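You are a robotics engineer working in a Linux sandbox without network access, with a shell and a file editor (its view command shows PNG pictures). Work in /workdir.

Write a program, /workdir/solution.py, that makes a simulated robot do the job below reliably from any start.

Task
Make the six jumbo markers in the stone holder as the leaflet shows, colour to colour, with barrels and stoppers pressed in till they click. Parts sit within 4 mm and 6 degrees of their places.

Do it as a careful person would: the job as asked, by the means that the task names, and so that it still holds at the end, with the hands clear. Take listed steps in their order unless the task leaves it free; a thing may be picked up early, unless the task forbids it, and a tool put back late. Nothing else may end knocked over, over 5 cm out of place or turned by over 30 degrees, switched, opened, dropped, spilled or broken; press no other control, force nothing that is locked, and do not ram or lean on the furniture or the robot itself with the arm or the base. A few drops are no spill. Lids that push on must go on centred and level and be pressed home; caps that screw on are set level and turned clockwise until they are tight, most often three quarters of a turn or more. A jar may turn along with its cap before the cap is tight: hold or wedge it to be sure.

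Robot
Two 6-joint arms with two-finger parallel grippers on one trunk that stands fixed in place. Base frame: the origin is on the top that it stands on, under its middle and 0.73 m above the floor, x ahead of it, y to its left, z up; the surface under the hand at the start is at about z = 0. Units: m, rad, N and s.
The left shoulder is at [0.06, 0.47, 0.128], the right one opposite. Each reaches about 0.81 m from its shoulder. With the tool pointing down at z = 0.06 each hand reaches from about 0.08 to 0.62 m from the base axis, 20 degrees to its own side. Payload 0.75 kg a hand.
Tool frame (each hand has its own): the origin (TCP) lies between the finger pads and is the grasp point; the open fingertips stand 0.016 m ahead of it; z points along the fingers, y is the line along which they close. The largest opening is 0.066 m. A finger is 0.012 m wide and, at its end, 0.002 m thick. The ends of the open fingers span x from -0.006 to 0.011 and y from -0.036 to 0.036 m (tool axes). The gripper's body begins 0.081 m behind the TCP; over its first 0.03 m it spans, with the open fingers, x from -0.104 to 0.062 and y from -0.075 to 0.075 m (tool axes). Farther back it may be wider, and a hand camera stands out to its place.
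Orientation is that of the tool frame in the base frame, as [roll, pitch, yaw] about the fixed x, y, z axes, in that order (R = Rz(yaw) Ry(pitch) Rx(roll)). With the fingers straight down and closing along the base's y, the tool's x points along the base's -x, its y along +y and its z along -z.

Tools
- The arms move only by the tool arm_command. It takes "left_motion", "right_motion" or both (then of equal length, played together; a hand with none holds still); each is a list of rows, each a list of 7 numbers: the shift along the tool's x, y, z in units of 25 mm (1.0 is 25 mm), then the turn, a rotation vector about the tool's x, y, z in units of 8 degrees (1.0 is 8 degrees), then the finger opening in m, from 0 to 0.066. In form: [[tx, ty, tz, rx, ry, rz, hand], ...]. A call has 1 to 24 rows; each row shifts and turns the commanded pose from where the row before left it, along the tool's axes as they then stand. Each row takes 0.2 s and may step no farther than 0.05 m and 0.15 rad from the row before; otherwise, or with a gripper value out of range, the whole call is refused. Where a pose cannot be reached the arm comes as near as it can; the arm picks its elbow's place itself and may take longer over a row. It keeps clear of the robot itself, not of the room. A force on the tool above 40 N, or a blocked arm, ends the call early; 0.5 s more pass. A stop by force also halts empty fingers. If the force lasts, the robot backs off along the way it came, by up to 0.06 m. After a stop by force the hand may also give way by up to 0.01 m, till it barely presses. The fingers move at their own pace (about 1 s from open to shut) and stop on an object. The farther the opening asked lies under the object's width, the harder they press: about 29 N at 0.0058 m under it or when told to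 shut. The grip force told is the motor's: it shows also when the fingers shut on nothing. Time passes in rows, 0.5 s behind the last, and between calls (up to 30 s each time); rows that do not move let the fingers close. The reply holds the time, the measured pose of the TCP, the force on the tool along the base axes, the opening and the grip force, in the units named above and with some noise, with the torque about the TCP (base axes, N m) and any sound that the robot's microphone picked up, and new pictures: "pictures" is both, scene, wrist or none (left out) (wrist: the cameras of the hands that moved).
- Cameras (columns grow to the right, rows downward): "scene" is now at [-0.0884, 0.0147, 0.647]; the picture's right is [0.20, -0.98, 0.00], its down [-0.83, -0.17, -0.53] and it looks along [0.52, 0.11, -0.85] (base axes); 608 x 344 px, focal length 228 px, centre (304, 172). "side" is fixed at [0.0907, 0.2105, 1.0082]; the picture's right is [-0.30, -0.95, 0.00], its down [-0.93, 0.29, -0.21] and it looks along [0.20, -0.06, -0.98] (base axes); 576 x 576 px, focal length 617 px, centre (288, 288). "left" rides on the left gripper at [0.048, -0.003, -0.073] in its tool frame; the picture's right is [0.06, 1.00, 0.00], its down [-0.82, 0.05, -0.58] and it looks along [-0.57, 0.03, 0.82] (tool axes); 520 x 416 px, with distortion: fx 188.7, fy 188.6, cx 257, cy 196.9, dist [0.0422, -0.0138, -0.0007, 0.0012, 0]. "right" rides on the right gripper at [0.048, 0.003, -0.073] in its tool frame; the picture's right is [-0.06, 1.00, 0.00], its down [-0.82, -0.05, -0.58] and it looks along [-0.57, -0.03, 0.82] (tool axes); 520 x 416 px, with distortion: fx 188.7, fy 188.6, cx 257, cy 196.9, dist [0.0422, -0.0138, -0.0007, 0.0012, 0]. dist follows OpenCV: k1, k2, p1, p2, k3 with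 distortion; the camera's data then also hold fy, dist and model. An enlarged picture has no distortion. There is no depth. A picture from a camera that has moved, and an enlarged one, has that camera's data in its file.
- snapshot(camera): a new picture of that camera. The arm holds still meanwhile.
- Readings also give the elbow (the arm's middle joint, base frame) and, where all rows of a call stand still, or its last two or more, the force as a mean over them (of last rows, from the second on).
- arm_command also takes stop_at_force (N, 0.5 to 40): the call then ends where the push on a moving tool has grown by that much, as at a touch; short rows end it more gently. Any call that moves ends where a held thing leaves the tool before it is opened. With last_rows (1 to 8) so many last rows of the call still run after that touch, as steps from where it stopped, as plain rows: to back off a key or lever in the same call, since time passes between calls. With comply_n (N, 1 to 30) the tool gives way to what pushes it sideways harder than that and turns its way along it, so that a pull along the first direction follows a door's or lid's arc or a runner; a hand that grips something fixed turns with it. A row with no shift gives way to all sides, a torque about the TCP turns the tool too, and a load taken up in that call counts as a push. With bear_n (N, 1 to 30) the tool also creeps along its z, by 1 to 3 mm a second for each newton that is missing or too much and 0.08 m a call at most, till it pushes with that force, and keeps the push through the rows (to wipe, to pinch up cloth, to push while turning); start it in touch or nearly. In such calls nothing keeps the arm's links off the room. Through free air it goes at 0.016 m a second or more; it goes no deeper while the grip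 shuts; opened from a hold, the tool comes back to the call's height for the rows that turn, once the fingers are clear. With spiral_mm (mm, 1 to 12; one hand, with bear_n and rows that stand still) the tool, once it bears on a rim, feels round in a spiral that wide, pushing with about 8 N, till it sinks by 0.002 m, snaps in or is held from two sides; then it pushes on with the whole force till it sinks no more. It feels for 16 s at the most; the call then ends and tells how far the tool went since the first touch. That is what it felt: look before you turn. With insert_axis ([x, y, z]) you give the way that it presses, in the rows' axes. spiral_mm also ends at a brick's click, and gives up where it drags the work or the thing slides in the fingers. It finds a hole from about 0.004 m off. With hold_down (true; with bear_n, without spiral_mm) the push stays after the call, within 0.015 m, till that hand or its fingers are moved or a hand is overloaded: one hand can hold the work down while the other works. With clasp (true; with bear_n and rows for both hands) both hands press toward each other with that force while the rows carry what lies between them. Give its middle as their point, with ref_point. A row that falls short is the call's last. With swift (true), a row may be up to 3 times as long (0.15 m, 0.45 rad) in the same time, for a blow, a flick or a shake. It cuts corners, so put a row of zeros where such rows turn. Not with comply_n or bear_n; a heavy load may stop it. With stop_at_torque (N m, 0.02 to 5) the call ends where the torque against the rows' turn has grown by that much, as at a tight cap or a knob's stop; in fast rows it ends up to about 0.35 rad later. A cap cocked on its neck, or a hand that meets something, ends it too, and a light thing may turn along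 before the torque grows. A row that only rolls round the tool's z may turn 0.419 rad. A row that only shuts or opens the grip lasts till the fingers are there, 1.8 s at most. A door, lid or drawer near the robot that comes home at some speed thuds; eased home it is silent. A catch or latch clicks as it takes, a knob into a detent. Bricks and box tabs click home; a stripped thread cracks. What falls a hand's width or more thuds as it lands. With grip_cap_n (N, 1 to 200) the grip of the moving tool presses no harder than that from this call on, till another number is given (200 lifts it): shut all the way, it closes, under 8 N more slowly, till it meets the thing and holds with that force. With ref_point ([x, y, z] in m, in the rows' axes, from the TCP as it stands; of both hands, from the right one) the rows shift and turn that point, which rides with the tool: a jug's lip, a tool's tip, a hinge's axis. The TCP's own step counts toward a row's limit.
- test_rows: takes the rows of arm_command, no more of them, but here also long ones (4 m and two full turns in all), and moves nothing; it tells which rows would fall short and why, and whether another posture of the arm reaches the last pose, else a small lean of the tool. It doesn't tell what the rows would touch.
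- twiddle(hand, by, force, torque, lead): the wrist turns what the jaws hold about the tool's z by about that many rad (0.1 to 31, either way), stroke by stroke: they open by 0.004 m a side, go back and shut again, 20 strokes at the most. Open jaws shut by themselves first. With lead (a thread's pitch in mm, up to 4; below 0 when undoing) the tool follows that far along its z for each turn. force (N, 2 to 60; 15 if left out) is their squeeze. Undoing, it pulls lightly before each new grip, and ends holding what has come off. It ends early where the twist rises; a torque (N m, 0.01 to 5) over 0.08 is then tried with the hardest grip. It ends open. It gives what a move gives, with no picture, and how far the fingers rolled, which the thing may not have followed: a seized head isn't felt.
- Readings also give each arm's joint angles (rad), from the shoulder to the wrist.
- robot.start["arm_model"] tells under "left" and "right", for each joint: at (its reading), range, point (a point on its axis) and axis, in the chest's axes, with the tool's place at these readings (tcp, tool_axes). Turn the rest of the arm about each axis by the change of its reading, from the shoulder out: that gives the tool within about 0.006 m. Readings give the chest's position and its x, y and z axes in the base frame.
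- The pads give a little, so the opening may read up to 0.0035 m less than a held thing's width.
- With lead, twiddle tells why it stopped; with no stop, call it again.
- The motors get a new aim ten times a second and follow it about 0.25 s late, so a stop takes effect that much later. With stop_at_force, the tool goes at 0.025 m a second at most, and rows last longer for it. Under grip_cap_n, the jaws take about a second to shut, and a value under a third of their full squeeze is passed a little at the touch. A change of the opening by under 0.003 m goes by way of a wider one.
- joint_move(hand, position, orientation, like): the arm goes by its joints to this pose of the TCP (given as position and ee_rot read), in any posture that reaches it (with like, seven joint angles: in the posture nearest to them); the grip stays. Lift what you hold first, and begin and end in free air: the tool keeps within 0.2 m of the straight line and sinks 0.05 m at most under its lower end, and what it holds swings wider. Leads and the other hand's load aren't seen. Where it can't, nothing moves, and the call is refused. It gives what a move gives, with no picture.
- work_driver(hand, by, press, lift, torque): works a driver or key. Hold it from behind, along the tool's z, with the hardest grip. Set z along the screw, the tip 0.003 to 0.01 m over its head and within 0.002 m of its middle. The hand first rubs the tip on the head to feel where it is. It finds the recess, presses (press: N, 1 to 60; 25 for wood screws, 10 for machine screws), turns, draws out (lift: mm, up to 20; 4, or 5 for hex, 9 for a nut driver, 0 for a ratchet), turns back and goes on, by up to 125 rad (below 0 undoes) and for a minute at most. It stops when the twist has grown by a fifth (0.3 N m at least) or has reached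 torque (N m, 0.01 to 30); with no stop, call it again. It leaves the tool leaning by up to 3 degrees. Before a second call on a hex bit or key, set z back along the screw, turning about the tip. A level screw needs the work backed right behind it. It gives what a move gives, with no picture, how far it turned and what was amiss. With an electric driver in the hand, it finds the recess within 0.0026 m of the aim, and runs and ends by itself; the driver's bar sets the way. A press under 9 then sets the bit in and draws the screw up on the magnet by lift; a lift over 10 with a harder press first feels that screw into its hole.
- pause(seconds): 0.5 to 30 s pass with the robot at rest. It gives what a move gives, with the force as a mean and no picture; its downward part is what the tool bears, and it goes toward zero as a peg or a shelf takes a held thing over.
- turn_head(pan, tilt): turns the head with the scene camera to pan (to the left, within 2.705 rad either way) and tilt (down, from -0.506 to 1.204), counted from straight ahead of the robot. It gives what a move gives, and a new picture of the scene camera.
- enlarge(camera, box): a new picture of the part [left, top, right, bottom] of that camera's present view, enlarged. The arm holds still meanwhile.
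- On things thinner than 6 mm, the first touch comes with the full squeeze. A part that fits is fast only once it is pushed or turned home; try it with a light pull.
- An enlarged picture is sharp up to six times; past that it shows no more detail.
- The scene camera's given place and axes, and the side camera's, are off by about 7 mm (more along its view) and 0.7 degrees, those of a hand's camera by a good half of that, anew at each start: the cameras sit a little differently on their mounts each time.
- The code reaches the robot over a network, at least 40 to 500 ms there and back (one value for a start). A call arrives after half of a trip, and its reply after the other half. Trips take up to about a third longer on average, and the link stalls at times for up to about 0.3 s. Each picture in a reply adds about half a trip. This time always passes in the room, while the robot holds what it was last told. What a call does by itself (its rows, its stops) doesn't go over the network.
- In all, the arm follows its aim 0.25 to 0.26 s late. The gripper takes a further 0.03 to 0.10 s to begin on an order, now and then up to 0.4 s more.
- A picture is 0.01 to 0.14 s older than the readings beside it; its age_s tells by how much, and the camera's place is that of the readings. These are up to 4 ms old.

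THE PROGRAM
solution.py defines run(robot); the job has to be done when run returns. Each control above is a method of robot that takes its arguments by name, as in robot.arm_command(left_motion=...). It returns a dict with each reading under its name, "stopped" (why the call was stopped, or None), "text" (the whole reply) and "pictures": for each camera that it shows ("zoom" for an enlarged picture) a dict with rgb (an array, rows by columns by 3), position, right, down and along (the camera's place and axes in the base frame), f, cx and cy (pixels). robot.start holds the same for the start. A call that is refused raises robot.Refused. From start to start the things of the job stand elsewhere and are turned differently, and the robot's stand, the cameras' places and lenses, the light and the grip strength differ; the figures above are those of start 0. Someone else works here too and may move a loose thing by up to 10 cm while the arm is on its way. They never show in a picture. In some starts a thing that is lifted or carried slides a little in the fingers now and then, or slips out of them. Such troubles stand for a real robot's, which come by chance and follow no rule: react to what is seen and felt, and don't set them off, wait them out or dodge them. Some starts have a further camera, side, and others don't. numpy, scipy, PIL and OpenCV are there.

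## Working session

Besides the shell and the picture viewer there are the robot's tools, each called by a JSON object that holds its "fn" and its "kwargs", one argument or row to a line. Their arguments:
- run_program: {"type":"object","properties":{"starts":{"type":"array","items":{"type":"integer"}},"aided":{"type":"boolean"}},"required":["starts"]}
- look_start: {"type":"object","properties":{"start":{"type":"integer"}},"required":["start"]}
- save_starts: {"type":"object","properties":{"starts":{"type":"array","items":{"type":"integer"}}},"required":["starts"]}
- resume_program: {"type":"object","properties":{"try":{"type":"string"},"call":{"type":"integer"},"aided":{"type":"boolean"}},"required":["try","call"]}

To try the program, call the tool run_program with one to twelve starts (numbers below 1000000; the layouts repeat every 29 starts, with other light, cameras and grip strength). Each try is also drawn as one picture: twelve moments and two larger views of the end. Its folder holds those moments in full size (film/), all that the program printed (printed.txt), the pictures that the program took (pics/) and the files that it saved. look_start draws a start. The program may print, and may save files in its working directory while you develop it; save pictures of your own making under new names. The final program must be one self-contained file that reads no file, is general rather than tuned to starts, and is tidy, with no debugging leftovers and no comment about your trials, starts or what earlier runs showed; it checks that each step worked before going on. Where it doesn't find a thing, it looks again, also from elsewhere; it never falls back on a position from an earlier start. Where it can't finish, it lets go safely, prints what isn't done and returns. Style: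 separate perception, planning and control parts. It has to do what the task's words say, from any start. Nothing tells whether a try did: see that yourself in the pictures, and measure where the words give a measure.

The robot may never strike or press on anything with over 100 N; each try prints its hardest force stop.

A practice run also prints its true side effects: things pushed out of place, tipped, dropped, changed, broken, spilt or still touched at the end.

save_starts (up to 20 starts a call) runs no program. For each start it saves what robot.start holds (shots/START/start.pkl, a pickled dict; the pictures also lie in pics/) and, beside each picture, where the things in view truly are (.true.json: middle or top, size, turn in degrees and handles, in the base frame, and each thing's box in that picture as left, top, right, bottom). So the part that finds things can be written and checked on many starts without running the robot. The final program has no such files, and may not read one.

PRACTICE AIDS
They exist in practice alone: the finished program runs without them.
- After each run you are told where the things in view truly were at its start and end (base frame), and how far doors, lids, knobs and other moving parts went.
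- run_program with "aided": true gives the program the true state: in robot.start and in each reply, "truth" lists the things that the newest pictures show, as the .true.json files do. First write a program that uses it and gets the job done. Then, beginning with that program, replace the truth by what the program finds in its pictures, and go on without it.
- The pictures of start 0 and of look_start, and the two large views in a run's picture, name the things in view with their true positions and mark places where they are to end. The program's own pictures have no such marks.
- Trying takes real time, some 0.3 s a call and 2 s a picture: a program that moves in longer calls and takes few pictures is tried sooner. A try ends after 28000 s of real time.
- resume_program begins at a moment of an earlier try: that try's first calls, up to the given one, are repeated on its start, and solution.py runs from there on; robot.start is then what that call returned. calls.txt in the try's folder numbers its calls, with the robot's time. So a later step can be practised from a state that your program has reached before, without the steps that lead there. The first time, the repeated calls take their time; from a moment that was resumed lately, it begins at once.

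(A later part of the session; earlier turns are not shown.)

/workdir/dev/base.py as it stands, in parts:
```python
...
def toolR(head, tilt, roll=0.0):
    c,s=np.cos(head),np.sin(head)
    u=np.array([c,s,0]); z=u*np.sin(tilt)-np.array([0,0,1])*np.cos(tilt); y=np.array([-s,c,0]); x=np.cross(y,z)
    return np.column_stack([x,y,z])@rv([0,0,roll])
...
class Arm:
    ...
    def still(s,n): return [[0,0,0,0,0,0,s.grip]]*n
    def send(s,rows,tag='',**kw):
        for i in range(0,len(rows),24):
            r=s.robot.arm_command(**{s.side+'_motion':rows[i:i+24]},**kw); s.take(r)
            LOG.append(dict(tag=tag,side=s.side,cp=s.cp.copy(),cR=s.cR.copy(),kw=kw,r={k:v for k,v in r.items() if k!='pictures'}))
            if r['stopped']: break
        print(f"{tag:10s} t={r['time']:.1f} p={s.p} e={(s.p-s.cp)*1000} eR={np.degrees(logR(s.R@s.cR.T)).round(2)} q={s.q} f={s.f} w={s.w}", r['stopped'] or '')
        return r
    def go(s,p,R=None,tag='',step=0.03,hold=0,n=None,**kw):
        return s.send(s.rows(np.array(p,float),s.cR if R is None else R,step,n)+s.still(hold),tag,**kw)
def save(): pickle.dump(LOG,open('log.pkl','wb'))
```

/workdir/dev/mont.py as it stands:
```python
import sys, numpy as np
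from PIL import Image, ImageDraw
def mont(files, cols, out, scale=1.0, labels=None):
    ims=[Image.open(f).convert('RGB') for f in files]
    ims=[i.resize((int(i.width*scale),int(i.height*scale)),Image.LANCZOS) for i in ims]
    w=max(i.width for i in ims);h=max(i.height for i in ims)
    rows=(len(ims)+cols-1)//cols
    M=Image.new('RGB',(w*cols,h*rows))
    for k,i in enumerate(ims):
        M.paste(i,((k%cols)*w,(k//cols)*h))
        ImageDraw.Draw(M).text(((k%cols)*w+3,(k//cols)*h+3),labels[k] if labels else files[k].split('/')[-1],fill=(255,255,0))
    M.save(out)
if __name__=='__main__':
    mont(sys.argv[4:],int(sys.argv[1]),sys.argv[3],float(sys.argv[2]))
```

```bash
cd /workdir; head -94 runs/004_start0/printed.txt | cut -c1-190 | sed -e 's/p=\[[^]]*\]//' | awk 'NR<58 || NR>80'
```

```text
zero       t=0.8  e=[ 0.  -0.1  0. ] eR=[0. 0. 0.] q=[0.892 0.192 0.    1.354 0.    1.609 0.887] f=[-1.2  0.8 -1.5] w=0.0661 
zero       t=1.5  e=[ 0.  -0.1  0. ] eR=[0. 0. 0.] q=[0.892 0.192 0.    1.354 0.    1.609 0.887] f=[-0.1  0.5 -0.9] w=0.0661 
zero       t=2.3  e=[ 0.  -0.2  0. ] eR=[0. 0. 0.] q=[0.892 0.192 0.    1.354 0.    1.609 0.887] f=[-0.1  0.9 -0.2] w=0.0661 
time: 2.3
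left_position: [0.3193, 0.1488, 0.2187]
left_ee_rot: [3.129, -0.009, 3.138]
left_ft_force: [-0.1, 0.9, -0.2]
left_mean force: [-0.32, 0.78, -0.29]
left_torque: [0.0, 0.01, 0.0]
left_grip_width: 0.0661
left_gripper_force: 0.2
left_joint angles: [0.892, 0.192, 0.0, 1.354, 0.0, 1.609, 0.887]
left_elbow: [0.1326, 0.3803, 0.4111]
right_position: [0.3434, -0.0812, 0.217]
right_ee_rot: [-3.129, -0.008, -3.138]
right_ft_force: [2.5, 3.9, 3.1]
right_mean force: [2.69, 3.94, 2.37]
right_torque: [-0.18, 0.07, -0.04]
right_grip_width: 0.0661
right_gripper_force: 0.0
right_joint angles: [0.941, 0.466, 0.0, 0.948, 0.002, 1.744, 0.937]
right_elbow: [0.1709, -0.3185, 0.3683]
left joints allow a turn about the tool's z of: [3.84, -2.094]
chest position: [-0.0, 0.0, 0.1279]
chest axes: [[1.0, 0.0, 0.0], [0.0, 1.0, 0.0], [0.0, 0.0, 1.0]]
head pan, tilt: [0.202, 1.014]
go         t=4.7  e=[ 1.2 -1.2 -3.4] eR=[0.49 0.11 0.14] q=[ 0.958 -0.084  0.     1.88  -0.005  1.005  0.005] f=[ 3.1 -5.3  0.9] w=0.0661 
zero       t=5.4  e=[ 1.1 -1.2 -3.7] eR=[0.44 0.08 0.14] q=[ 0.958 -0.084  0.     1.881 -0.005  1.004  0.005] f=[ 3.4 -5.5  1.4] w=0.0661 
zero       t=6.2  e=[ 1.  -1.1 -3.7] eR=[0.44 0.08 0.14] q=[ 0.958 -0.084  0.     1.881 -0.005  1.004  0.005] f=[ 3.1 -4.9  1.1] w=0.0661 
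zero       t=7.0  e=[ 1.  -1.  -3.7] eR=[0.44 0.08 0.14] q=[ 0.958 -0.086  0.     1.881 -0.005  1.004  0.005] f=[ 3.1 -4.7  1.4] w=0.0661 
rad1       t=7.7  e=[-0.0653  0.1252 -3.7   ] eR=[0.44 0.08 0.03] q=[ 0.956 -0.086  0.     1.883 -0.003  1.004  0.002] f=[ 2.3 -4.1  0.3] w=0.0661 
rad1       t=8.5  e=[-0.9307  1.3505 -3.6   ] eR=[0.44 0.08 0.03] q=[ 0.956 -0.086  0.     1.883 -0.003  1.002  0.002] f=[-0.7 -0.1  0. ] w=0.0661 
rad1       t=9.3  e=[-1.696   2.4757 -3.4   ] eR=[0.44 0.08 0.03] q=[ 0.956 -0.086  0.     1.881 -0.003  1.002  0.002] f=[-1.7  2.1 -2.1] w=0.0661 
rad1       t=10.0  e=[-1.4613  2.201  -0.9   ] eR=[ 0.11 -0.16  0.03] q=[ 0.956 -0.086  0.     1.874 -0.003  1.002  0.002] f=[-2.4  3.7 -2.4] w=0.0661 
rad1       t=10.8  e=[-1.7266  2.4262  0.    ] eR=[-0.07 -0.29  0.09] q=[ 0.956 -0.084  0.     1.871 -0.003  1.002  0.002] f=[-3.2  4.5 -2. ] w=0.0661 
rad1       t=11.6  e=[-1.192   1.7514  0.9   ] eR=[-0.21 -0.39  0.03] q=[ 0.956 -0.079  0.     1.862 -0.003  1.004  0.002] f=[-2.8  3.9 -1.6] w=0.0661 
rad-1      t=12.3  e=[-0.2266  0.4262  0.9   ] eR=[-0.12 -0.32  0.03] q=[ 0.956 -0.077  0.     1.862 -0.003  1.004  0.002] f=[-1.4  2.1 -1.2] w=0.0661 
rad-1      t=13.1  e=[ 0.5387 -0.699   0.8   ] eR=[-0.12 -0.32  0.03] q=[ 0.956 -0.077  0.     1.862 -0.003  1.004  0.002] f=[ 1.6 -2.9  1.4] w=0.0661 
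rad-1      t=13.8  e=[ 0.604  -0.9243 -0.9   ] eR=[ 0.02 -0.22  0.03] q=[ 0.956 -0.079  0.     1.868 -0.003  1.004  0.002] f=[ 2.  -4.8  1.4] w=0.0661 
rad-1      t=14.6  e=[ 0.7693 -1.0495 -2.6   ] eR=[ 0.3  -0.02  0.03] q=[ 0.956 -0.079  0.     1.873 -0.003  1.004  0.002] f=[ 3.8 -5.4  0.7] w=0.0661 
rad-1      t=15.4  e=[ 1.4347 -1.5748 -3.    ] eR=[ 0.29  0.1  -0.01] q=[ 0.956 -0.08   0.     1.874 -0.003  1.004  0.002] f=[ 4.2 -5.6  0.8] w=0.0661 
rad-1      t=16.1  e=[ 1.2 -1.6 -3. ] eR=[ 0.29  0.1  -0.01] q=[ 0.956 -0.086  0.     1.88  -0.003  1.004  0.002] f=[ 4.1 -5.4  1.4] w=0.0661 
rad-1      t=16.9  e=[ 1.0653 -1.3252 -2.9   ] eR=[ 0.29  0.1  -0.01] q=[ 0.956 -0.091  0.     1.887 -0.003  1.004  0.002] f=[ 3.9 -5.4  0.8] w=0.0661 
rad-1      t=17.6  e=[ 0.7307 -1.0505 -3.7   ] eR=[ 0.38  0.16 -0.01] q=[ 0.956 -0.094  0.     1.894 -0.003  1.     0.002] f=[ 5.4 -5.8  0.5] w=0.0661 
rad-1      t=18.4  e=[ 0.696  -0.5757 -3.4   ] eR=[0.29 0.1  0.11] q=[ 0.956 -0.101  0.     1.899 -0.003  1.     0.003] f=[ 4.8 -4.5  0.4] w=0.0661 
rad-1      t=19.2  e=[ 1.0613 -1.401  -3.    ] eR=[0.29 0.1  0.11] q=[ 0.956 -0.105  0.     1.902 -0.003  1.     0.003] f=[ 4.6 -5.5  1.3] w=0.0661 
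rad-1      t=19.9  e=[ 1.0266 -1.4262 -2.8   ] eR=[0.29 0.1  0.11] q=[ 0.956 -0.11   0.     1.908 -0.003  1.     0.003] f=[ 4.  -6.   1.4] w=0.0661 
rad-1      t=20.7  e=[ 0.892  -1.1514 -3.6   ] eR=[0.38 0.16 0.11] q=[ 0.956 -0.115  0.     1.915 -0.003  1.     0.003] f=[ 3.8 -5.5  1.5] w=0.0661 
rad1       t=21.5  e=[-0.0734  0.1738 -3.6   ] eR=[ 0.38  0.16 -0.01] q=[ 0.956 -0.115  0.     1.915 -0.003  1.     0.002] f=[ 2.3 -4.7  0.6] w=0.0661 
rad1       t=22.2  e=[-0.8387  1.299  -3.5   ] eR=[ 0.38  0.16 -0.01] q=[ 0.956 -0.115  0.     1.915 -0.003  1.     0.002] f=[-0.6  0.8 -1.5] w=0.0661 
rad1       t=23.0  e=[-1.704   2.5243 -3.4   ] eR=[ 0.29  0.1  -0.01] q=[ 0.956 -0.115  0.     1.915 -0.003  1.     0.002] f=[-1.5  1.6 -2.2] w=0.0661 
rad1       t=23.8  e=[-1.4693  2.3495 -0.8   ] eR=[-0.04 -0.13 -0.01] q=[ 0.956 -0.115  0.     1.908 -0.003  1.     0.002] f=[-3.   4.8 -0.9] w=0.0661 
rad1       t=24.5  e=[-1.6347  2.6748 -0.7   ] eR=[-0.04 -0.13 -0.01] q=[ 0.956 -0.112  0.     1.904 -0.003  1.     0.002] f=[-2.7  3.  -1.8] w=0.0661 
rad1       t=25.3  e=[-2.1  2.9 -0.3] eR=[-0.09 -0.17 -0.01] q=[ 0.956 -0.108  0.     1.899 -0.003  1.     0.002] f=[-3.   3.6 -1.8] w=0.0661 
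tan1       t=26.0  e=[-2.0252  2.0347  0.4   ] eR=[-0.03 -0.25  0.03] q=[ 0.955 -0.108  0.     1.897 -0.002  1.    -0.002] f=[-3.1  4.4 -2.4] w=0.0661 
tan1       t=26.8  e=[-1.4505  1.8693  0.6   ] eR=[-0.12 -0.32  0.03] q=[ 0.948 -0.108  0.     1.895  0.     1.    -0.009] f=[-3.7  4.4 -2.2] w=0.0661 
tan1       t=27.6  e=[-1.6757  1.604   0.6   ] eR=[-0.18 -0.23 -0.01] q=[ 0.944 -0.106  0.     1.895  0.002  1.    -0.012] f=[-3.8  2.7 -0.2] w=0.0661 
up1        t=45.9  e=[-0.9  1.7 -3.2] eR=[ 0.11 -0.16  0.03] q=[ 0.956 -0.103  0.     1.888 -0.003  1.009  0.   ] f=[-1.8  2.  -3.2] w=0.0661 
up1        t=46.6  e=[-0.9  1.7 -3.5] eR=[ 0.11 -0.16  0.03] q=[ 0.956 -0.103  0.     1.883 -0.003  1.014  0.   ] f=[-1.4  2.2 -2.8] w=0.0661 
up1        t=47.4  e=[-0.6  1.6 -3.5] eR=[ 0.21 -0.09  0.03] q=[ 0.956 -0.103  0.     1.878 -0.003  1.021  0.   ] f=[-1.4  2.9 -3.6] w=0.0661 
up1        t=48.2  e=[-0.8  1.5 -4.2] eR=[ 0.3  -0.02  0.03] q=[ 0.956 -0.103  0.     1.874 -0.003  1.025  0.   ] f=[-0.9  1.4 -2.8] w=0.0661 
up-1       t=48.9  e=[-0.8  1.4 -2.5] eR=[ 0.3  -0.02  0.03] q=[ 0.956 -0.103  0.     1.874 -0.003  1.026  0.   ] f=[-1.7  0.9 -1. ] w=0.0661 
up-1       t=49.7  e=[-0.1  1.1 -0.7] eR=[ 0.11 -0.16  0.09] q=[ 0.956 -0.103  0.     1.874 -0.003  1.023  0.   ] f=[ 0.5 -1.2  0.9] w=0.0661 
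up-1       t=50.5  e=[0.2 0.7 1. ] eR=[-0.07 -0.29  0.03] q=[ 0.956 -0.103  0.     1.874 -0.003  1.019  0.   ] f=[ 1.2 -1.   1.5] w=0.0661 
up-1       t=51.2  e=[0.2 0.4 1.9] eR=[-0.28 -0.3  -0.01] q=[ 0.956 -0.103  0.     1.878 -0.003  1.012  0.   ] f=[ 1.  -2.4  2.7] w=0.0661 
up-1       t=52.0  e=[0.2 0.3 2.8] eR=[-0.28 -0.3  -0.01] q=[ 0.956 -0.103  0.     1.88  -0.003  1.011  0.   ] f=[ 1.1 -2.   2.6] w=0.0661 
up-1       t=52.7  e=[-0.2  0.5  3. ] eR=[-0.37 -0.37 -0.01] q=[ 0.956 -0.103  0.     1.883 -0.003  1.005  0.   ] f=[ 1.  -1.7  2.8] w=0.0661 
up-1       t=53.5  e=[0.1 0.3 3.4] eR=[-0.46 -0.43 -0.01] q=[ 0.956 -0.103  0.     1.888 -0.003  0.998  0.   ] f=[ 0.9 -1.8  2.2] w=0.0661 
up-1       t=54.3  e=[0.1 0.6 3.6] eR=[-0.46 -0.43 -0.01] q=[ 0.956 -0.103  0.     1.892 -0.003  0.995  0.   ] f=[ 1.1 -1.2  2.3] w=0.0661 
up-1       t=55.0  e=[0.3 0.4 4.6] eR=[-0.51 -0.46 -0.01] q=[ 0.956 -0.103  0.     1.894 -0.003  0.99   0.002] f=[ 0.4 -0.7  2.7] w=0.0661 
up-1       t=55.8  e=[0.5 0.1 5. ] eR=[-0.6  -0.53 -0.01] q=[ 0.956 -0.103  0.     1.899 -0.003  0.984  0.002] f=[ 0.3 -0.7  2.4] w=0.0661 
```

```bash
cd /workdir; cat > dev/kin.py <<'E'
import numpy as np
from scipy.spatial.transform import Rotation as Rot
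def skew(a): return np.array([[0,-a[2],a[1]],[a[2],0,-a[0]],[-a[1],a[0],0]])
def rv(v):
    v=np.asarray(v,float); t=np.linalg.norm(v)
    if t<1e-12: return np.eye(3)
    K=skew(v/t); return np.eye(3)+np.sin(t)*K+(1-np.cos(t))*K@K
def logR(R): return Rot.from_matrix(R).as_rotvec()
def rpy(e): return Rot.from_euler('xyz', e).as_matrix()
J6=[0,1,3,4,5,6]
class Kin:
    def __init__(s,start,side):
        m=start['arm_model'][side]; c=np.array(start['chest position']); A=np.array(start['chest axes']).T
        s.at=np.array(m['at'])[J6]; s.rng=np.array(m['range'])[J6]
        s.pt=np.array(m['point'])[J6]@A.T+c; s.ax=np.array(m['axis'])[J6]@A.T; s.ax/=np.linalg.norm(s.ax,axis=1)[:,None]
        s.tcp=A@np.array(m['tcp'])+c; s.R0=Rot.from_matrix(A@np.array(m['tool_axes']).T).as_matrix()
    def fk(s,q,jac=False):
        R=np.eye(3); t=np.zeros(3); P=[];X=[]
        for i in range(6):
            P.append(R@s.pt[i]+t); X.append(R@s.ax[i])
            Ri=rv(s.ax[i]*(q[i]-s.at[i])); t=t+R@(s.pt[i]-Ri@s.pt[i]); R=R@Ri
        p=R@s.tcp+t; R=R@s.R0
        if not jac: return p,R
        P=np.array(P);X=np.array(X)
        return p,R,np.vstack([np.cross(X,p-P).T,X.T])
    def ik(s,p,R,q):
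        q=np.array(q,float)
        for i in range(30):
            p0,R0,J=s.fk(q,True); e=np.r_[p-p0,logR(R@R0.T)]
            if np.abs(e).max()<1e-6: break
            dq=np.linalg.solve(J.T@J+1e-6*np.eye(6),J.T@e); q+=dq*min(1,0.4/np.abs(dq).max())
        return q
E
cat > dev/an1.py <<'E'
import sys,pickle; sys.path.insert(0,'dev')
from kin import *
np.set_printoptions(precision=1, suppress=True, linewidth=200)
st=pickle.load(open('shots/0/start.pkl','rb')); K=Kin(st,'left')
L=pickle.load(open('runs/004_start0/log.pkl','rb'))
prev=None
for l in L:
    r=l['r']; q=np.array(r['left_joint angles'])[J6]; p=np.array(r['left_position']); R=rpy(r['left_ee_rot'])
    pf,Rf=K.fk(q); qm=K.ik(p,R,q); qc=K.ik(l['cp'],l['cR'],q)
    if prev is not None and l['tag'] in('rand','zero','go','rad1','rad-1'):
        print(f"{l['tag']:6s}",'fk-read',(pf-p)*1000,'qm-q',(qm-q)*1000,'qm-qc',(qm-qc)*1000,'dqc',((qc-prev)*1000).round(0))
    prev=qc
E
python3 dev/an1.py | awk 'NR<20 || NR>30' | head -70
```

```text
zero   fk-read [-0.1 -0.2  0.1] qm-q [-0.2  1.3 -1.6 -0.3  2.7 -0.1] qm-qc [ 0.2  0.3 -0.4  0.   0.1  0.2] dqc [0. 0. 0. 0. 0. 0.]
zero   fk-read [-0.1 -0.1  0.1] qm-q [-0.1  1.6 -2.  -0.3  2.8  0.1] qm-qc [ 0.3  0.6 -0.8  0.   0.2  0.3] dqc [0. 0. 0. 0. 0. 0.]
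go     fk-read [-0.3  0.   0. ] qm-q [-0.6  0.9 -0.9 -0.2  0.3 -0.7] qm-qc [ 1.6 12.3 -3.9 -5.4 -0.3  5.6] dqc [  64. -289.  530.    1. -606. -888.]
zero   fk-read [-0.3  0.1  0. ] qm-q [-0.3  0.3 -0.1 -0.3 -1.  -0.4] qm-qc [ 1.8 11.8 -2.1 -5.5 -2.6  5.9] dqc [-0. -0.  0. -0. -0. -0.]
zero   fk-read [-0.2 -0.   0. ] qm-q [-0.3 -0.1  0.4 -0.3 -1.1 -0.3] qm-qc [ 1.9 11.3 -1.6 -5.5 -2.7  6. ] dqc [0. 0. 0. 0. 0. 0.]
zero   fk-read [-0.2 -0.   0.8] qm-q [-0.4  1.6  0.7 -0.3 -1.1 -0.5] qm-qc [ 1.7 11.1 -1.3 -5.5 -2.7  5.8] dqc [ 0.  0. -0. -0.  0.  0.]
rad1   fk-read [0.  0.7 0.1] qm-q [ 1.8  1.5 -1.1 -1.6 -1.1  0.5] qm-qc [ 2.   6.1  4.2 -4.8 -3.2  3.8] dqc [ 0.  5. -5. -0.  1.  0.]
rad1   fk-read [0.3 0.4 0.1] qm-q [ 1.8  1.4 -1.4 -1.6  1.2  0.5] qm-qc [ 2.   1.3  9.3 -4.8 -3.5  3.8] dqc [ 0.  5. -5. -0.  1.  0.]
rad1   fk-read [0.4 0.1 0.7] qm-q [ 1.8  1.7 -0.4 -1.6  1.9  0.4] qm-qc [ 1.9 -3.3 13.6 -4.7 -3.3  3.7] dqc [ 0.  5. -5. -0.  1.  0.]
rad1   fk-read [0.4 0.2 0.7] qm-q [ 1.6  2.  -0.7 -1.5  1.9  0.3] qm-qc [ 1.8 -7.8 11.8 -4.7 -3.9  3.6] dqc [ 0.  5. -5. -0.  1.  0.]
rad1   fk-read [0.3 0.5 0.1] qm-q [ 2.1  0.9 -0.8 -2.1  0.1  2. ] qm-qc [  2.3 -11.7  14.1  -5.3  -6.3   5.3] dqc [ 0.  5. -5. -0.  1.  0.]
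rad1   fk-read [0.1 0.6 0.3] qm-q [ 1.8  1.2 -0.1 -1.6 -1.9  0.4] qm-qc [  1.9 -11.3  11.3  -4.8  -6.9   3.7] dqc [ 0.  5. -5. -0.  1.  0.]
rad-1  fk-read [ 0.1  0.6 -0.5] qm-q [ 1.7  0.7 -2.3 -1.5  0.8  0.3] qm-qc [ 1.8 -4.9  3.6 -4.7 -3.6  3.6] dqc [-0. -5.  5.  0. -1. -0.]
rad-1  fk-read [ 0.2  0.5 -0.4] qm-q [ 1.8  0.4 -1.5 -1.6  0.4  0.4] qm-qc [ 1.9 -0.5 -1.1 -4.8 -3.4  3.7] dqc [-0. -5.  5.  0. -1. -0.]
rad-1  fk-read [ 0.   0.8 -0.1] qm-q [ 2.   1.1 -1.  -1.7 -1.8  0.7] qm-qc [ 2.2  3.1  0.  -4.9 -5.1  4. ] dqc [-0. -5.  5.  0. -1. -0.]
rad-1  fk-read [ 0.   0.8 -0.2] qm-q [ 1.8  1.5 -2.  -1.6 -0.2  0.4] qm-qc [ 2.   8.3 -1.3 -4.8 -2.9  3.8] dqc [-0. -5.  5.  0. -1. -0.]
rad-1  fk-read [0.  0.3 0.3] qm-q [-0.1  1.1 -0.4  1.6 -0.5 -3.1] qm-qc [ 0.  11.7 -4.  -1.6 -2.6  0.2] dqc [-0. -5.  5.  0. -1. -0.]
rad-1  fk-read [0.1 0.6 0.5] qm-q [ 0.5  1.9 -0.6  1.3 -1.1 -2.4] qm-qc [ 0.7 11.4 -3.6 -1.9 -2.7  1. ] dqc [-0. -5.  5.  0. -1. -0.]
rad-1  fk-read [-0.1  0.8 -0.2] qm-q [ 0.3  1.1 -1.4  1.4 -1.5 -2.5] qm-qc [ 0.5 10.4 -2.7 -1.8 -2.6  0.8] dqc [-0. -5.  5.  0. -0. -0.]
rand   fk-read [ 0.  -0.2 -0. ] qm-q [-0.  -1.   1.2 -0.6 -1.   1.9] qm-qc [ -0.6 -10.7  16.7  -1.8 -11.8  -1.5] dqc [ -147.   133.  -120.   598.  -101. -1044.]
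zero   fk-read [-0.4 -0.   0.1] qm-q [-0.6  1.3 -2.  -1.4  1.6  0.1] qm-qc [-1.2 -8.3 12.5  0.4 -8.1 -3.3] dqc [ 0. -0. -0. -0.  0.  0.]
rand   fk-read [ 0.   0.4 -0.5] qm-q [ 0.8  0.3 -1.9 -0.3  1.1  1.5] qm-qc [ -2.2   6.7   5.4  10.5 -11.5  -9.3] dqc [ -49. -248.  141. -679. -204. 1162.]
zero   fk-read [-0.1  0.2 -0.6] qm-q [-0.   0.2 -2.1  0.5  1.5  1.1] qm-qc [ -4.    6.6   5.1   9.3 -11.1  -9.7] dqc [-0.  0. -0. -0.  0.  0.]
rand   fk-read [ 0.3  0.2 -0.1] qm-q [ 0.5 -0.3  0.2  0.4 -0.2 -0.1] qm-qc [-1.9 -6.1 11.  -5.5 -7.5  1.2] dqc [ 111.  558. -781.  511.  485. -881.]
zero   fk-read [ 0.1  0.2 -0.7] qm-q [ 0.2  0.7 -3.3  0.2  2.5  0.6] qm-qc [-2.2 -3.1  3.4 -5.7 -2.8  2. ] dqc [ 0.  0. -0. -0.  0.  0.]
rand   fk-read [-0.   0.4 -0.3] qm-q [-0.2  1.2 -1.5  1.5  0.2 -1.2] qm-qc [ -1.1  -8.4   8.9   2.4 -13.6  -5.4] dqc [   -4. -1012.  1066.  -243.   -15.   352.]
zero   fk-read [ 0.1  0.2 -0.5] qm-q [-1.9  0.6 -1.6  3.4  1.7 -4.3] qm-qc [ -2.8 -10.1  10.8   1.4 -12.1  -6.5] dqc [-0.  0.  0.  0.  0. -0.]
rand   fk-read [-0.5  0.2 -0.4] qm-q [-1.8  1.  -2.6  2.3  1.4 -1.7] qm-qc [  2.6 -11.   19.6  -7.8  -0.6   1.1] dqc [ 540.  587. -481. -345. -225.  701.]
zero   fk-read [-0.3 -0.  -0. ] qm-q [-0.9  0.4 -0.7  0.8  0.7  0.1] qm-qc [  3.5  -9.6  17.5 -10.3  -1.3   4.9] dqc [-0.  0. -0.  0.  0. -0.]
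rand   fk-read [-0.1  0.1  0.3] qm-q [-0.1 -0.1  1.2  0.  -1.7 -0.2] qm-qc [ 18.5  -2.2   1.5 -12.   -3.7  21.5] dqc [-491. -642.  447.  -83.  206.  142.]
zero   fk-read [-0.2  0.2  0.2] qm-q [-2.5  1.5 -0.8  2.9 -0.3 -3.3] qm-qc [13.1 -2.6  1.6 -4.1 -2.3 15.4] dqc [-0. -0.  0.  0. -0. -0.]
rand   fk-read [-0.1  0.3  0.1] qm-q [ 0.2  0.6 -0.  -0.4 -1.8 -1.1] qm-qc [ 3.4 -5.6 11.1 -7.3 -2.  14.5] dqc [  94.  676. -377.   21. -244.    4.]
zero   fk-read [ 0.1  0.5 -0.6] qm-q [ 0.8  0.2 -1.7 -0.4  0.4  0.4] qm-qc [ 4.  -1.   4.4 -7.3  0.1 13. ] dqc [-0.  0. -0. -0.  0.  0.]
rand   fk-read [ 0.1  0.2 -0.1] qm-q [ 0.   0.1 -0.4  0.9 -0.6 -2.3] qm-qc [  9.8   9.2  19.1  -7.3 -15.2  11. ] dqc [ 230. -175.  -17.  -67.  342.  275.]
zero   fk-read [-0.   0.2 -0.6] qm-q [-0.1 -0.1 -1.6  0.4  0.3 -0.7] qm-qc [  9.7   9.1  17.9  -7.8 -13.4  12.6] dqc [ 0.  0. -0.  0. -0.  0.]
rand   fk-read [-0.2  0.3  0.1] qm-q [ 0.1  0.9 -0.7 -0.1 -0.8 -0.4] qm-qc [ -0.8 -13.3  19.   -4.1  -3.8   0.6] dqc [-277.  195. -136.  410. -162. -987.]
zero   fk-read [0.  0.4 0.6] qm-q [ 0.4  1.3  0.4  0.8 -1.4 -1.9] qm-qc [ -1.5 -12.8  18.1  -0.2  -4.5  -0.9] dqc [ 0. -0.  0.  0.  0. -0.]
rand   fk-read [ 0.3  0.3 -0.3] qm-q [ 1.1 -0.2 -0.8 -1.  -0.   1.1] qm-qc [-1.1 -8.2  8.4 -8.6  5.   1.8] dqc [-208.  167. -132.  367. -111. -544.]
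zero   fk-read [ 0.   0.2 -0.6] qm-q [-0.3  0.2 -1.9  1.5  1.7 -1.8] qm-qc [-2.6 -3.9  3.2 -1.2  6.7 -3.1] dqc [-0.  0. -0. -0.  0.  0.]
rand   fk-read [-0.1  0.2 -0.4] qm-q [ 0.4  0.5 -2.  -0.9  0.6  0.1] qm-qc [-3.4 -5.6  4.6  0.8 -4.9 -1.3] dqc [  89.   70. -248. -229.  354.  171.]
zero   fk-read [ 0.1  0.4 -0.2] qm-q [ 0.6  1.8 -3.3  0.1  2.2 -0.3] qm-qc [-3.2 -4.4  1.3 -2.2 -1.3 -1.8] dqc [-0. -0.  0. -0.  0.  0.]
rand   fk-read [-0.  -0.2  0.2] qm-q [-0.5  0.8 -0.4  0.4  1.7 -1.8] qm-qc [-0.  13.  -6.4 -3.8 -4.9 -2.3] dqc [ 303. -392.  461. -151.   17.  256.]
zero   fk-read [-0.2 -0.  -0.2] qm-q [-0.4 -0.4  0.  -0.  -0.6 -1.7] qm-qc [ 0.1 11.8 -4.  -4.2 -5.1 -2.2] dqc [-0. -0.  0.  0. -0. -0.]
rand   fk-read [ 0.   0.1 -0.4] qm-q [-0.3 -0.2 -1.1  1.1  1.1 -1.6] qm-qc [ -1.1 -13.1  16.7  -2.    1.8  -1.7] dqc [   8.  228.  -64. -164. -311.  528.]
zero   fk-read [-0.1 -0.2  0.3] qm-q [-0.   0.3  0.4 -0.7  0.3  0. ] qm-qc [ -0.9 -12.5  16.2  -4.7   0.   -0.1] dqc [ 0. -0. -0.  0.  0. -0.]
rand   fk-read [ 0.2  0.2 -0.7] qm-q [ 0.9 -0.  -2.3 -0.8  1.4 -0.6] qm-qc [  1.3 -12.4  17.3  -7.9 -10.4   7.4] dqc [-170.  185. -471.  113.  390. -320.]
zero   fk-read [0.2 0.4 0.3] qm-q [ 0.8  0.8 -0.3  0.2 -0.2  1.2] qm-qc [  1.1 -10.5  13.3  -6.9  -8.    7.3] dqc [-0.  0. -0.  0.  0. -0.]
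rand   fk-read [-0.3  0.1 -0.3] qm-q [-1.2  0.1 -0.9  0.9 -1.1 -1.1] qm-qc [  0.7  -0.2   6.4   5.1 -10.   -0.5] dqc [-102. -646.  889. -451. -294. 1057.]
zero   fk-read [-0.4 -0.2  0.2] qm-q [-1.   1.6 -0.8 -0.9  1.1 -1.6] qm-qc [ 0.9 -0.6  8.4  3.3 -9.9  0.9] dqc [ 0.  0. -0.  0.  0. -0.]
rand   fk-read [-0.2  0.  -0.4] qm-q [ 0.  -0.1 -1.1 -0.8  0.4 -0.9] qm-qc [  2.8 -16.   22.4 -10.4  -7.2  12.8] dqc [ 268.  110. -228.   50.  109.  -97.]
zero   fk-read [-0.3  0.2  0.4] qm-q [-0.9  0.4  1.2  0.5 -2.5 -2.6] qm-qc [  1.8 -15.6  20.6  -9.2  -7.1  11.1] dqc [-0.  0. -0.  0.  0. -0.]
rand   fk-read [ 0.1  0.5 -0.1] qm-q [ 0.5  0.5 -0.7  0.5 -0.6 -2.7] qm-qc [  6.4 -10.3  17.7  -8.2   0.8   7.1] dqc [-206.  240. -142.  123. -156. -280.]
zero   fk-read [0.1 0.5 0.1] qm-q [ 1.   1.5 -1.8 -0.1  1.4 -1.4] qm-qc [ 6.9 -8.3 14.7 -6.9 -2.2  8.5] dqc [-0.  0. -0. -0. -0.  0.]
rand   fk-read [ 0.3 -0.1  0.4] qm-q [ 0.5  0.1  0.4 -1.4  1.1 -0.4] qm-qc [-4.4  3.9  2.7  4.8 -8.  -7.6] dqc [ -388.  -221.   190.   656.   -31. -1275.]
zero   fk-read [-0.1 -0.  -0.5] qm-q [-0.6  0.3 -2.   0.1  1.9  0.2] qm-qc [-5.4  4.   2.3  9.4 -5.2 -9. ] dqc [-0. -0.  0.  0. -0. -0.]
rand   fk-read [-0.3  0.4  0.1] qm-q [-0.   1.7 -1.6  1.3  0.1 -1.3] qm-qc [ -1.4 -10.7   3.3  -2.8  -8.7  13.4] dqc [  191.   -37.   308. -1132.  -303.  1849.]
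zero   fk-read [ 0.   0.6 -0.2] qm-q [ 1.4  0.9 -1.6  0.5  1.2 -0.6] qm-qc [ 0.  -9.5  3.3 -3.6 -5.5 14.1] dqc [-0.  0. -0.  0.  0. -0.]
rand   fk-read [-0.2 -0.1 -0.3] qm-q [-0.2  0.3 -1.4 -0.5  0.9 -1.1] qm-qc [ 4.1 -7.8 16.  -8.4 -7.3  6.7] dqc [ 298.  558. -909.  271.  316. -366.]
zero   fk-read [-0.2  0.4  0.2] qm-q [-0.2  1.8 -2.1  0.9  0.3 -2.6] qm-qc [ 4.1 -6.4 12.3 -6.9 -5.9  5.2] dqc [-0.  0. -0.  0.  0. -0.]
rand   fk-read [-0.2  0.  -0.5] qm-q [-0.1 -0.2 -1.2 -0.9  0.3  0.2] qm-qc [  5.9  15.1  -1.6 -12.7  -3.2   9.9] dqc [ 139. -147.  140.  193.  238.  -72.]
zero   fk-read [-0.1 -0.2  0.1] qm-q [-0.4  0.   0.   0.2  0.9 -0.6] qm-qc [  5.7  14.2  -0.4 -10.6  -2.6   9.1] dqc [ 0.  0. -0. -0.  0.  0.]
rand   fk-read [-0.1 -0.2 -0. ] qm-q [ 0.2  0.1 -0.7 -2.   0.9  1.8] qm-qc [ 1.8  5.3  3.  -6.8 -5.7  2.6] dqc [ -408.  -255.   347.   715.  -213. -1513.]
zero   fk-read [-0.4 -0.1 -0.7] qm-q [-1.7  0.6 -2.7  1.3  2.4 -3.3] qm-qc [-0.1  5.8  3.   0.4 -3.1 -2.5] dqc [ 0. -0.  0.  0. -0. -0.]
rand   fk-read [ 0.1  0.1 -0.2] qm-q [ 0.6 -0.8  0.8 -0.2 -1.7 -0.5] qm-qc [ -1.3 -13.4  18.1  -4.3  -2.7  -4.7] dqc [ 148.  390. -424.   -4.   13.   29.]
zero   fk-read [ 0.4  0.4 -0.3] qm-q [ 1.1  0.6 -2.  -0.2  1.2  0.6] qm-qc [ -0.8 -10.   10.4  -6.2   0.2  -1.7] dqc [ 0.  0. -0.  0.  0.  0.]
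rand   fk-read [0.  0.2 0.2] qm-q [ 0.2  1.1 -0.4  0.6  0.3  0.6] qm-qc [ 8.8 -4.4  6.  -1.3 -9.5  8.7] dqc [-109. -620.  732. -631.  101. 1397.]
zero   fk-read [-0.3  0.2 -0. ] qm-q [-0.7  1.3 -1.3  0.7  0.3 -2.2] qm-qc [ 7.9 -4.2  6.2 -1.2 -7.5  6. ] dqc [-0.  0.  0. -0.  0.  0.]
rand   fk-read [-0.2  0.1 -0.7] qm-q [-0.2 -1.2 -0.3 -0.4 -1.6 -0.5] qm-qc [  2.2 -12.5  24.7  -9.4 -16.   10.1] dqc [ 295.  223. -391.  114.   30. -444.]
zero   fk-read [0.1 0.  0.2] qm-q [ 0.6  0.4  0.1 -0.6  0.5  0.1] qm-qc [  2.9 -10.9  21.1  -9.7 -13.9  10.7] dqc [-0.  0. -0.  0.  0. -0.]
```

```bash
cd /workdir; cat >> dev/base.py <<'E'
PICS={}
def keep(name,p,**kw):
    PICS[name]=dict(p,**kw); Image.fromarray(p['rgb']).save(name+'.png')
def savepics(): pickle.dump(PICS,open('pics.pkl','wb'))
def proj(c,P):
    d=np.asarray(P,float)-c['position']; z=d@c['along']
    return np.array([c['cx']+c['f']*(d@c['right'])/z, c['cy']+c['f']*(d@c['down'])/z])
def zoom(robot,cam,c,P,k,name,**kw):
    h,w=c['rgb'].shape[:2]; u=proj(c,P) if len(P)==3 else np.array(P,float); hw,hh=w/2/k,h/2/k
    u=np.clip(u,[hw,hh],[w-hw,h-hh])
    r=robot.enlarge(camera=cam,box=[float(u[0]-hw),float(u[1]-hh),float(u[0]+hw),float(u[1]+hh)])
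    keep(name,r['pictures']['zoom'],**kw); return r['pictures']['zoom']
E
cat dev/base.py > solution.py; cat >> solution.py <<'E'
def run(robot):
    L=Arm(robot,'left'); Rr=Arm(robot,'right')
    Rr.go([0.3,-0.33,0.25],toolR(0.5,0.3),'park')
    L.go([0.33,0.42,0.22],toolR(-0.2,np.radians(20)),'go')
    r=robot.turn_head(pan=0.15,tilt=0.95); sc=r['pictures']['scene']; keep('scene',sc); print(r['text'])
    zoom(robot,'scene',sc,[0.286,0.15,0.05],5,'s_holder')
    zoom(robot,'scene',sc,[0.35,-0.128,0.05],4,'s_cores')
    zoom(robot,'scene',sc,[0.33,0.42,0.15],2.5,'s_barrels')
    zoom(robot,'scene',sc,Rr.p+[0,0,0.06],2,'s_right')
    def wrist(A,name,P,k=2):
        r=robot.snapshot(camera=A.side); c=r['pictures'][A.side]; keep(name,c,p=A.p,R=A.R,q=A.q,w=A.w)
        zoom(robot,A.side,c,P,k,name+'_z',p=A.p,R=A.R,q=A.q,w=A.w)
    wrist(L,'b1',[0.33,0.42,0.1])
    L.grip=0.04
    L.go([0.353,0.429,0.165],tag='go',hold=4); wrist(L,'b2',[0.33,0.42,0.1])
    L.go([0.353,0.429,0.22],tag='go')
    rng=np.random.default_rng(0)
    for i,(t,z,dh) in enumerate([(0,.18,0),(20,.18,0),(20,.18,0.7),(20,.18,-0.7),(35,.18,0),(35,.12,0),(20,.12,0),(20,.24,0),(10,.18,1.2)]):
        p=np.array([0.286,0.15,z]); head=np.arctan2(p[1]-0.47,p[0]-0.06)+dh
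        L.go(p+[0,0,0.03],toolR(head,np.radians(t)),'go'); L.go(p,tag='go',hold=2)
        wrist(L,f'h{i}',[0.286,0.15,0.05],1.6)
    L.go([0.286,0.15,0.22],toolR(-np.pi/2,0.0),'go',hold=2)
    r=robot.snapshot(camera='scene'); sc=r['pictures']['scene']
    zoom(robot,'scene',sc,L.p+[0,0,0.08],2,'s_left1',p=L.p,R=L.R,q=L.q,w=L.w)
    L.go([0.286,0.15,0.22],toolR(0,0.0),'go',hold=2)
    zoom(robot,'scene',sc,L.p+[0,0,0.08],2,'s_left2',p=L.p,R=L.R,q=L.q,w=L.w)
    for w in (0.066,0.04,0.019,0.0):
        L.grip=w; L.send(L.still(5),'grip'); wrist(L,f'f{int(w*1000)}',L.p,3)
    save(); savepics()
E
```

```text
(no output)
```

{"fn": "run_program", "kwargs": {
  "starts": [0]
}}

```text
start 0: the program crashed; ended at 7 s after 8 calls; force stops 0; side effects: none; picture: runs/005_start0/film.png
truly, at the start (base frame, m): stone marker holder middle [0.286, 0.15, 0.02], turned -90.0 degrees; red ink core middle [0.362, -0.176, 0.047], turned -90.0 degrees; orange ink core middle [0.41, -0.176, 0.047], turned -90.0 degrees; yellow ink core middle [0.362, -0.08, 0.047], turned -90.0 degrees; green ink core middle [0.41, -0.128, 0.047], turned -90.0 degrees; blue ink core middle [0.362, -0.128, 0.047], turned -90.0 degrees; purple ink core middle [0.41, -0.08, 0.047], turned -90.0 degrees; red marker barrel middle [0.353, 0.429, 0.071], turned -70.0 degrees; red end stopper middle [0.277, -0.04, 0.011], turned -147.0 degrees; orange marker barrel middle [0.292, 0.458, 0.071], turned -70.0 degrees; orange end stopper middle [0.178, 0.013, 0.011], turned -59.0 degrees; yellow marker barrel middle [0.369, 0.384, 0.071], turned -70.0 degrees; yellow end stopper middle [0.218, 0.039, 0.011], turned -107.0 degrees; green marker barrel middle [0.324, 0.367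, 0.071], turned -70.0 degrees; green end stopper middle [0.358, 0.07, 0.011], turned -52.0 degrees; blue marker barrel middle [0.337, 0.474, 0.071], turned -70.0 degrees
truly, at the end (base frame, m): stone marker holder middle [0.286, 0.15, 0.02], turned -90.0 degrees; red ink core middle [0.362, -0.176, 0.047], turned -90.0 degrees; orange ink core middle [0.41, -0.176, 0.047], turned -90.0 degrees; yellow ink core middle [0.362, -0.08, 0.047], turned -90.0 degrees; green ink core middle [0.41, -0.128, 0.047], turned -90.0 degrees; blue ink core middle [0.362, -0.128, 0.047], turned -90.0 degrees; purple ink core middle [0.41, -0.08, 0.047], turned -90.0 degrees; red marker barrel middle [0.353, 0.429, 0.071], turned -70.0 degrees; red end stopper middle [0.277, -0.04, 0.011], turned -147.0 degrees; orange marker barrel middle [0.292, 0.458, 0.071], turned -70.0 degrees; orange end stopper middle [0.178, 0.013, 0.011], turned -59.0 degrees; yellow marker barrel middle [0.369, 0.384, 0.071], turned -70.0 degrees; yellow end stopper middle [0.218, 0.039, 0.011], turned -107.0 degrees; green marker barrel middle [0.324, 0.367, 0.071], turned -70.0 degrees; green end stopper middle [0.358, 0.07, 0.011], turned -52.0 degrees; blue marker barrel middle [0.337, 0.474, 0.071], turned -70.0 degrees
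park       t=2.4 p=[ 0.2998 -0.3303  0.2501] e=[-0.2 -0.3  0.1] eR=[ 0.34  0.12 -0.03] q=[ 0.529 -0.463  0.     1.974 -0.002  1.332  0.03 ] f=[3.7 1.6 2.3] w=0.0661 
go         t=5.0 p=[0.3313 0.4192 0.2188] e=[ 1.3 -0.8 -1.2] eR=[-0.46  0.62  0.16] q=[ 0.171 -0.496  0.     2.11   0.019  1.189 -0.028] f=[ 3.5 -0.8  2.5] w=0.0661 
time: 6.1
left_position: [0.3311, 0.4191, 0.2185]
left_ee_rot: [-3.131, 0.347, 2.943]
left_ft_force: [5.3, -1.3, 2.3]
left_torque: [0.08, 0.09, 0.0]
left_grip_width: 0.0661
left_gripper_force: 0.1
left_joint angles: [0.169, -0.501, 0.0, 2.115, 0.023, 1.182, -0.037]
left_elbow: [-0.0324, 0.4866, 0.4176]
right_position: [0.2996, -0.3303, 0.2496]
right_ee_rot: [3.133, 0.301, -2.644]
right_ft_force: [2.9, 2.3, 2.2]
right_torque: [-0.12, 0.08, -0.03]
right_grip_width: 0.0661
right_gripper_force: 0.1
right_joint angles: [0.529, -0.464, 0.0, 1.977, 0.0, 1.33, 0.028]
right_elbow: [-0.0104, -0.5101, 0.4262]
chest position: [-0.0, 0.0, 0.1279]
chest axes: [[1.0, 0.0, 0.0], [0.0, 1.0, 0.0], [0.0, 0.0, 1.0]]
head pan, tilt: [0.15, 0.949]
Traceback (most recent call last):
  File "solution.py", line 61, in run
    wrist(L,'b1',[0.33,0.42,0.1])
    ~~~~~^^^^^^^^^^^^^^^^^^^^^^^^
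  File "solution.py", line 59, in wrist
    r=robot.snapshot(camera=A.side); c=r['pictures'][A.side]; keep(name,c,p=A.p,R=A.R,q=A.q,w=A.w)
                                                              ~~~~^^^^^^^^^^^^^^^^^^^^^^^^^^^^^^^^
TypeError: keep() got multiple values for argument 'p'
```

```bash
cd /workdir; for f in solution.py dev/base.py; do sed -i "s/^def keep(name,p,\*\*kw):/def keep(name,pic,**kw):/; s/PICS\[name\]=dict(p,\*\*kw); Image.fromarray(p\['rgb'\])/PICS[name]=dict(pic,**kw); Image.fromarray(pic['rgb'])/" $f; done; grep -n "def keep" -A1 solution.py
```

```text
38:def keep(name,pic,**kw):
39-    PICS[name]=dict(pic,**kw); Image.fromarray(pic['rgb']).save(name+'.png')
```

{"fn": "run_program", "kwargs": {
  "starts": [0]
}}

```text
start 0: the program ran to its end; ended at 62 s after 66 calls; force stops 0; side effects: none; picture: runs/006_start0/film.png
truly, at the start (base frame, m): stone marker holder middle [0.286, 0.15, 0.02], turned -90.0 degrees; red ink core middle [0.362, -0.176, 0.047], turned -90.0 degrees; orange ink core middle [0.41, -0.176, 0.047], turned -90.0 degrees; yellow ink core middle [0.362, -0.08, 0.047], turned -90.0 degrees; green ink core middle [0.41, -0.128, 0.047], turned -90.0 degrees; blue ink core middle [0.362, -0.128, 0.047], turned -90.0 degrees; purple ink core middle [0.41, -0.08, 0.047], turned -90.0 degrees; red marker barrel middle [0.353, 0.429, 0.071], turned -70.0 degrees; red end stopper middle [0.277, -0.04, 0.011], turned -147.0 degrees; orange marker barrel middle [0.292, 0.458, 0.071], turned -70.0 degrees; orange end stopper middle [0.178, 0.013, 0.011], turned -59.0 degrees; yellow marker barrel middle [0.369, 0.384, 0.071], turned -70.0 degrees; yellow end stopper middle [0.218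, 0.039, 0.011], turned -107.0 degrees; green marker barrel middle [0.324, 0.367, 0.071], turned -70.0 degrees; green end stopper middle [0.358, 0.07, 0.011], turned -52.0 degrees; blue marker barrel middle [0.337, 0.474, 0.071], turned -70.0 degrees
truly, at the end (base frame, m): stone marker holder middle [0.286, 0.15, 0.02], turned -90.0 degrees; red ink core middle [0.362, -0.176, 0.047], turned -90.0 degrees; orange ink core middle [0.41, -0.176, 0.047], turned -90.0 degrees; yellow ink core middle [0.362, -0.08, 0.047], turned -90.0 degrees; green ink core middle [0.41, -0.128, 0.047], turned -90.0 degrees; blue ink core middle [0.362, -0.128, 0.047], turned -90.0 degrees; purple ink core middle [0.41, -0.08, 0.047], turned -90.0 degrees; red marker barrel middle [0.353, 0.429, 0.071], turned -70.0 degrees; red end stopper middle [0.277, -0.04, 0.011], turned -147.0 degrees; orange marker barrel middle [0.292, 0.458, 0.071], turned -70.0 degrees; orange end stopper middle [0.178, 0.013, 0.011], turned -59.0 degrees; yellow marker barrel middle [0.369, 0.384, 0.071], turned -70.0 degrees; yellow end stopper middle [0.218, 0.039, 0.011], turned -107.0 degrees; green marker barrel middle [0.324, 0.367, 0.071], turned -70.0 degrees; green end stopper middle [0.358, 0.07, 0.011], turned -52.0 degrees; blue marker barrel middle [0.337, 0.474, 0.071], turned -70.0 degrees
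=[ 0.949 -0.237  0.     2.019  0.01   0.756 -0.012] f=[ 4.  -4.5  1.6] w=0.04 
go         t=29.7 p=[0.2867 0.1497 0.1845] e=[ 0.7 -0.3  4.5] eR=[-0.7  -0.41 -0.09] q=[ 0.953 -0.234  0.     2.1    0.007  0.653 -0.009] f=[0.  0.7 2.4] w=0.04 
go         t=31.1 p=[0.2864 0.1502 0.1552] e=[0.4 0.2 5.2] eR=[-0.7  -0.41 -0.15] q=[ 0.953 -0.201  0.     2.171  0.009  0.546 -0.012] f=[-0.8 -0.7  2.4] w=0.04 
go         t=32.2 p=[0.2873 0.1489 0.124 ] e=[ 1.3 -1.1  4. ] eR=[-0.7  -0.41 -0.09] q=[ 0.951 -0.147  0.     2.231  0.01   0.433 -0.014] f=[ 0.1 -0.4  2.4] w=0.04 
go         t=34.0 p=[0.2861 0.152  0.1502] e=[0.1 2.  0.2] eR=[-0.21 -0.39 -0.08] q=[ 0.955 -0.079  0.     1.97  -0.003  0.894 -0.002] f=[-3.3  4.2 -0.8] w=0.04 
go         t=35.2 p=[0.2883 0.1481 0.1248] e=[ 2.3 -1.9  4.8] eR=[-0.64 -0.48 -0.03] q=[ 0.953 -0.038  0.     2.016  0.002  0.801 -0.003] f=[0.1 0.6 4.6] w=0.04 
go         t=37.5 p=[0.2881 0.1485 0.264 ] e=[ 2.1 -1.5 -6. ] eR=[ 0.31  0.26 -0.22] q=[ 0.953 -0.105  0.     1.609  0.003  1.295 -0.009] f=[ 1.1 -0.1 -2.7] w=0.04 
go         t=38.8 p=[0.2882 0.1481 0.2363] e=[ 2.2 -1.9 -3.7] eR=[0.28 0.3  0.04] q=[ 0.953 -0.106  0.     1.703  0.003  1.203 -0.005] f=[ 4.3 -5.6  2. ] w=0.04 
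go         t=42.1 p=[0.2845 0.15   0.2099] e=[-1.5  0.  -0.1] eR=[-0.29 -0.16 -0.37] q=[ 1.044  0.066  0.     1.56  -0.168  1.461  1.295] f=[-3.4  5.2 -1.9] w=0.04 
go         t=43.2 p=[0.2851 0.1485 0.1839] e=[-0.9 -1.5  3.9] eR=[-0.68 -0.2  -0.1 ] q=[ 1.042  0.077  0.     1.635 -0.168  1.372  1.312] f=[ 0.2 -1.4  2.7] w=0.04 
go         t=48.0 p=[0.2853 0.1502 0.22  ] e=[-0.7  0.2  0. ] eR=[ 0.   -0.32  0.01] q=[ 0.958  0.105  0.     1.468 -0.003  1.567 -0.613] f=[-3.2  5.1 -3.3] w=0.04 
go         t=52.1 p=[0.2855 0.1502 0.2207] e=[-0.5  0.2  0.7] eR=[-0.21 -0.11 -0.32] q=[0.956 0.105 0.    1.466 0.002 1.569 0.949] f=[0.3 0.6 0.3] w=0.04 
grip       t=54.3 p=[0.2855 0.1502 0.2206] e=[-0.5  0.2  0.6] eR=[-0.21 -0.06  0.03] q=[0.956 0.105 0.    1.466 0.002 1.569 0.955] f=[0.8 0.8 0.9] w=0.0656 
grip       t=56.8 p=[0.2856 0.1501 0.2206] e=[-0.4  0.1  0.6] eR=[-0.21 -0.06  0.03] q=[0.956 0.105 0.    1.466 0.002 1.569 0.955] f=[0.9 0.2 1.6] w=0.0401 
grip       t=59.3 p=[0.2856 0.1501 0.2205] e=[-0.4  0.1  0.5] eR=[-0.21 -0.06  0.03] q=[0.956 0.105 0.    1.466 0.002 1.567 0.955] f=[-0.3  1.   0.2] w=0.0187 
grip       t=61.8 p=[0.2857 0.1501 0.2205] e=[-0.3  0.1  0.5] eR=[-0.21 -0.06  0.03] q=[0.956 0.105 0.    1.466 0.002 1.567 0.955] f=[-0.7  0.4  0.6] w=0.0
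```

```bash
cd /workdir; R=runs/006_start0; python3 dev/mont.py 4 0.9 dev/m1.png $R/b1.png $R/b1_z.png $R/b2.png $R/b2_z.png $R/h0.png $R/h1.png $R/h4.png $R/h1_z.png $R/f66.png $R/f40_z.png $R/f19_z.png $R/f0_z.png; python3 dev/mont.py 2 1.2 dev/m2.png $R/s_left1.png $R/s_left2.png $R/s_right.png $R/s_barrels.png
```

```text
(no output)
```

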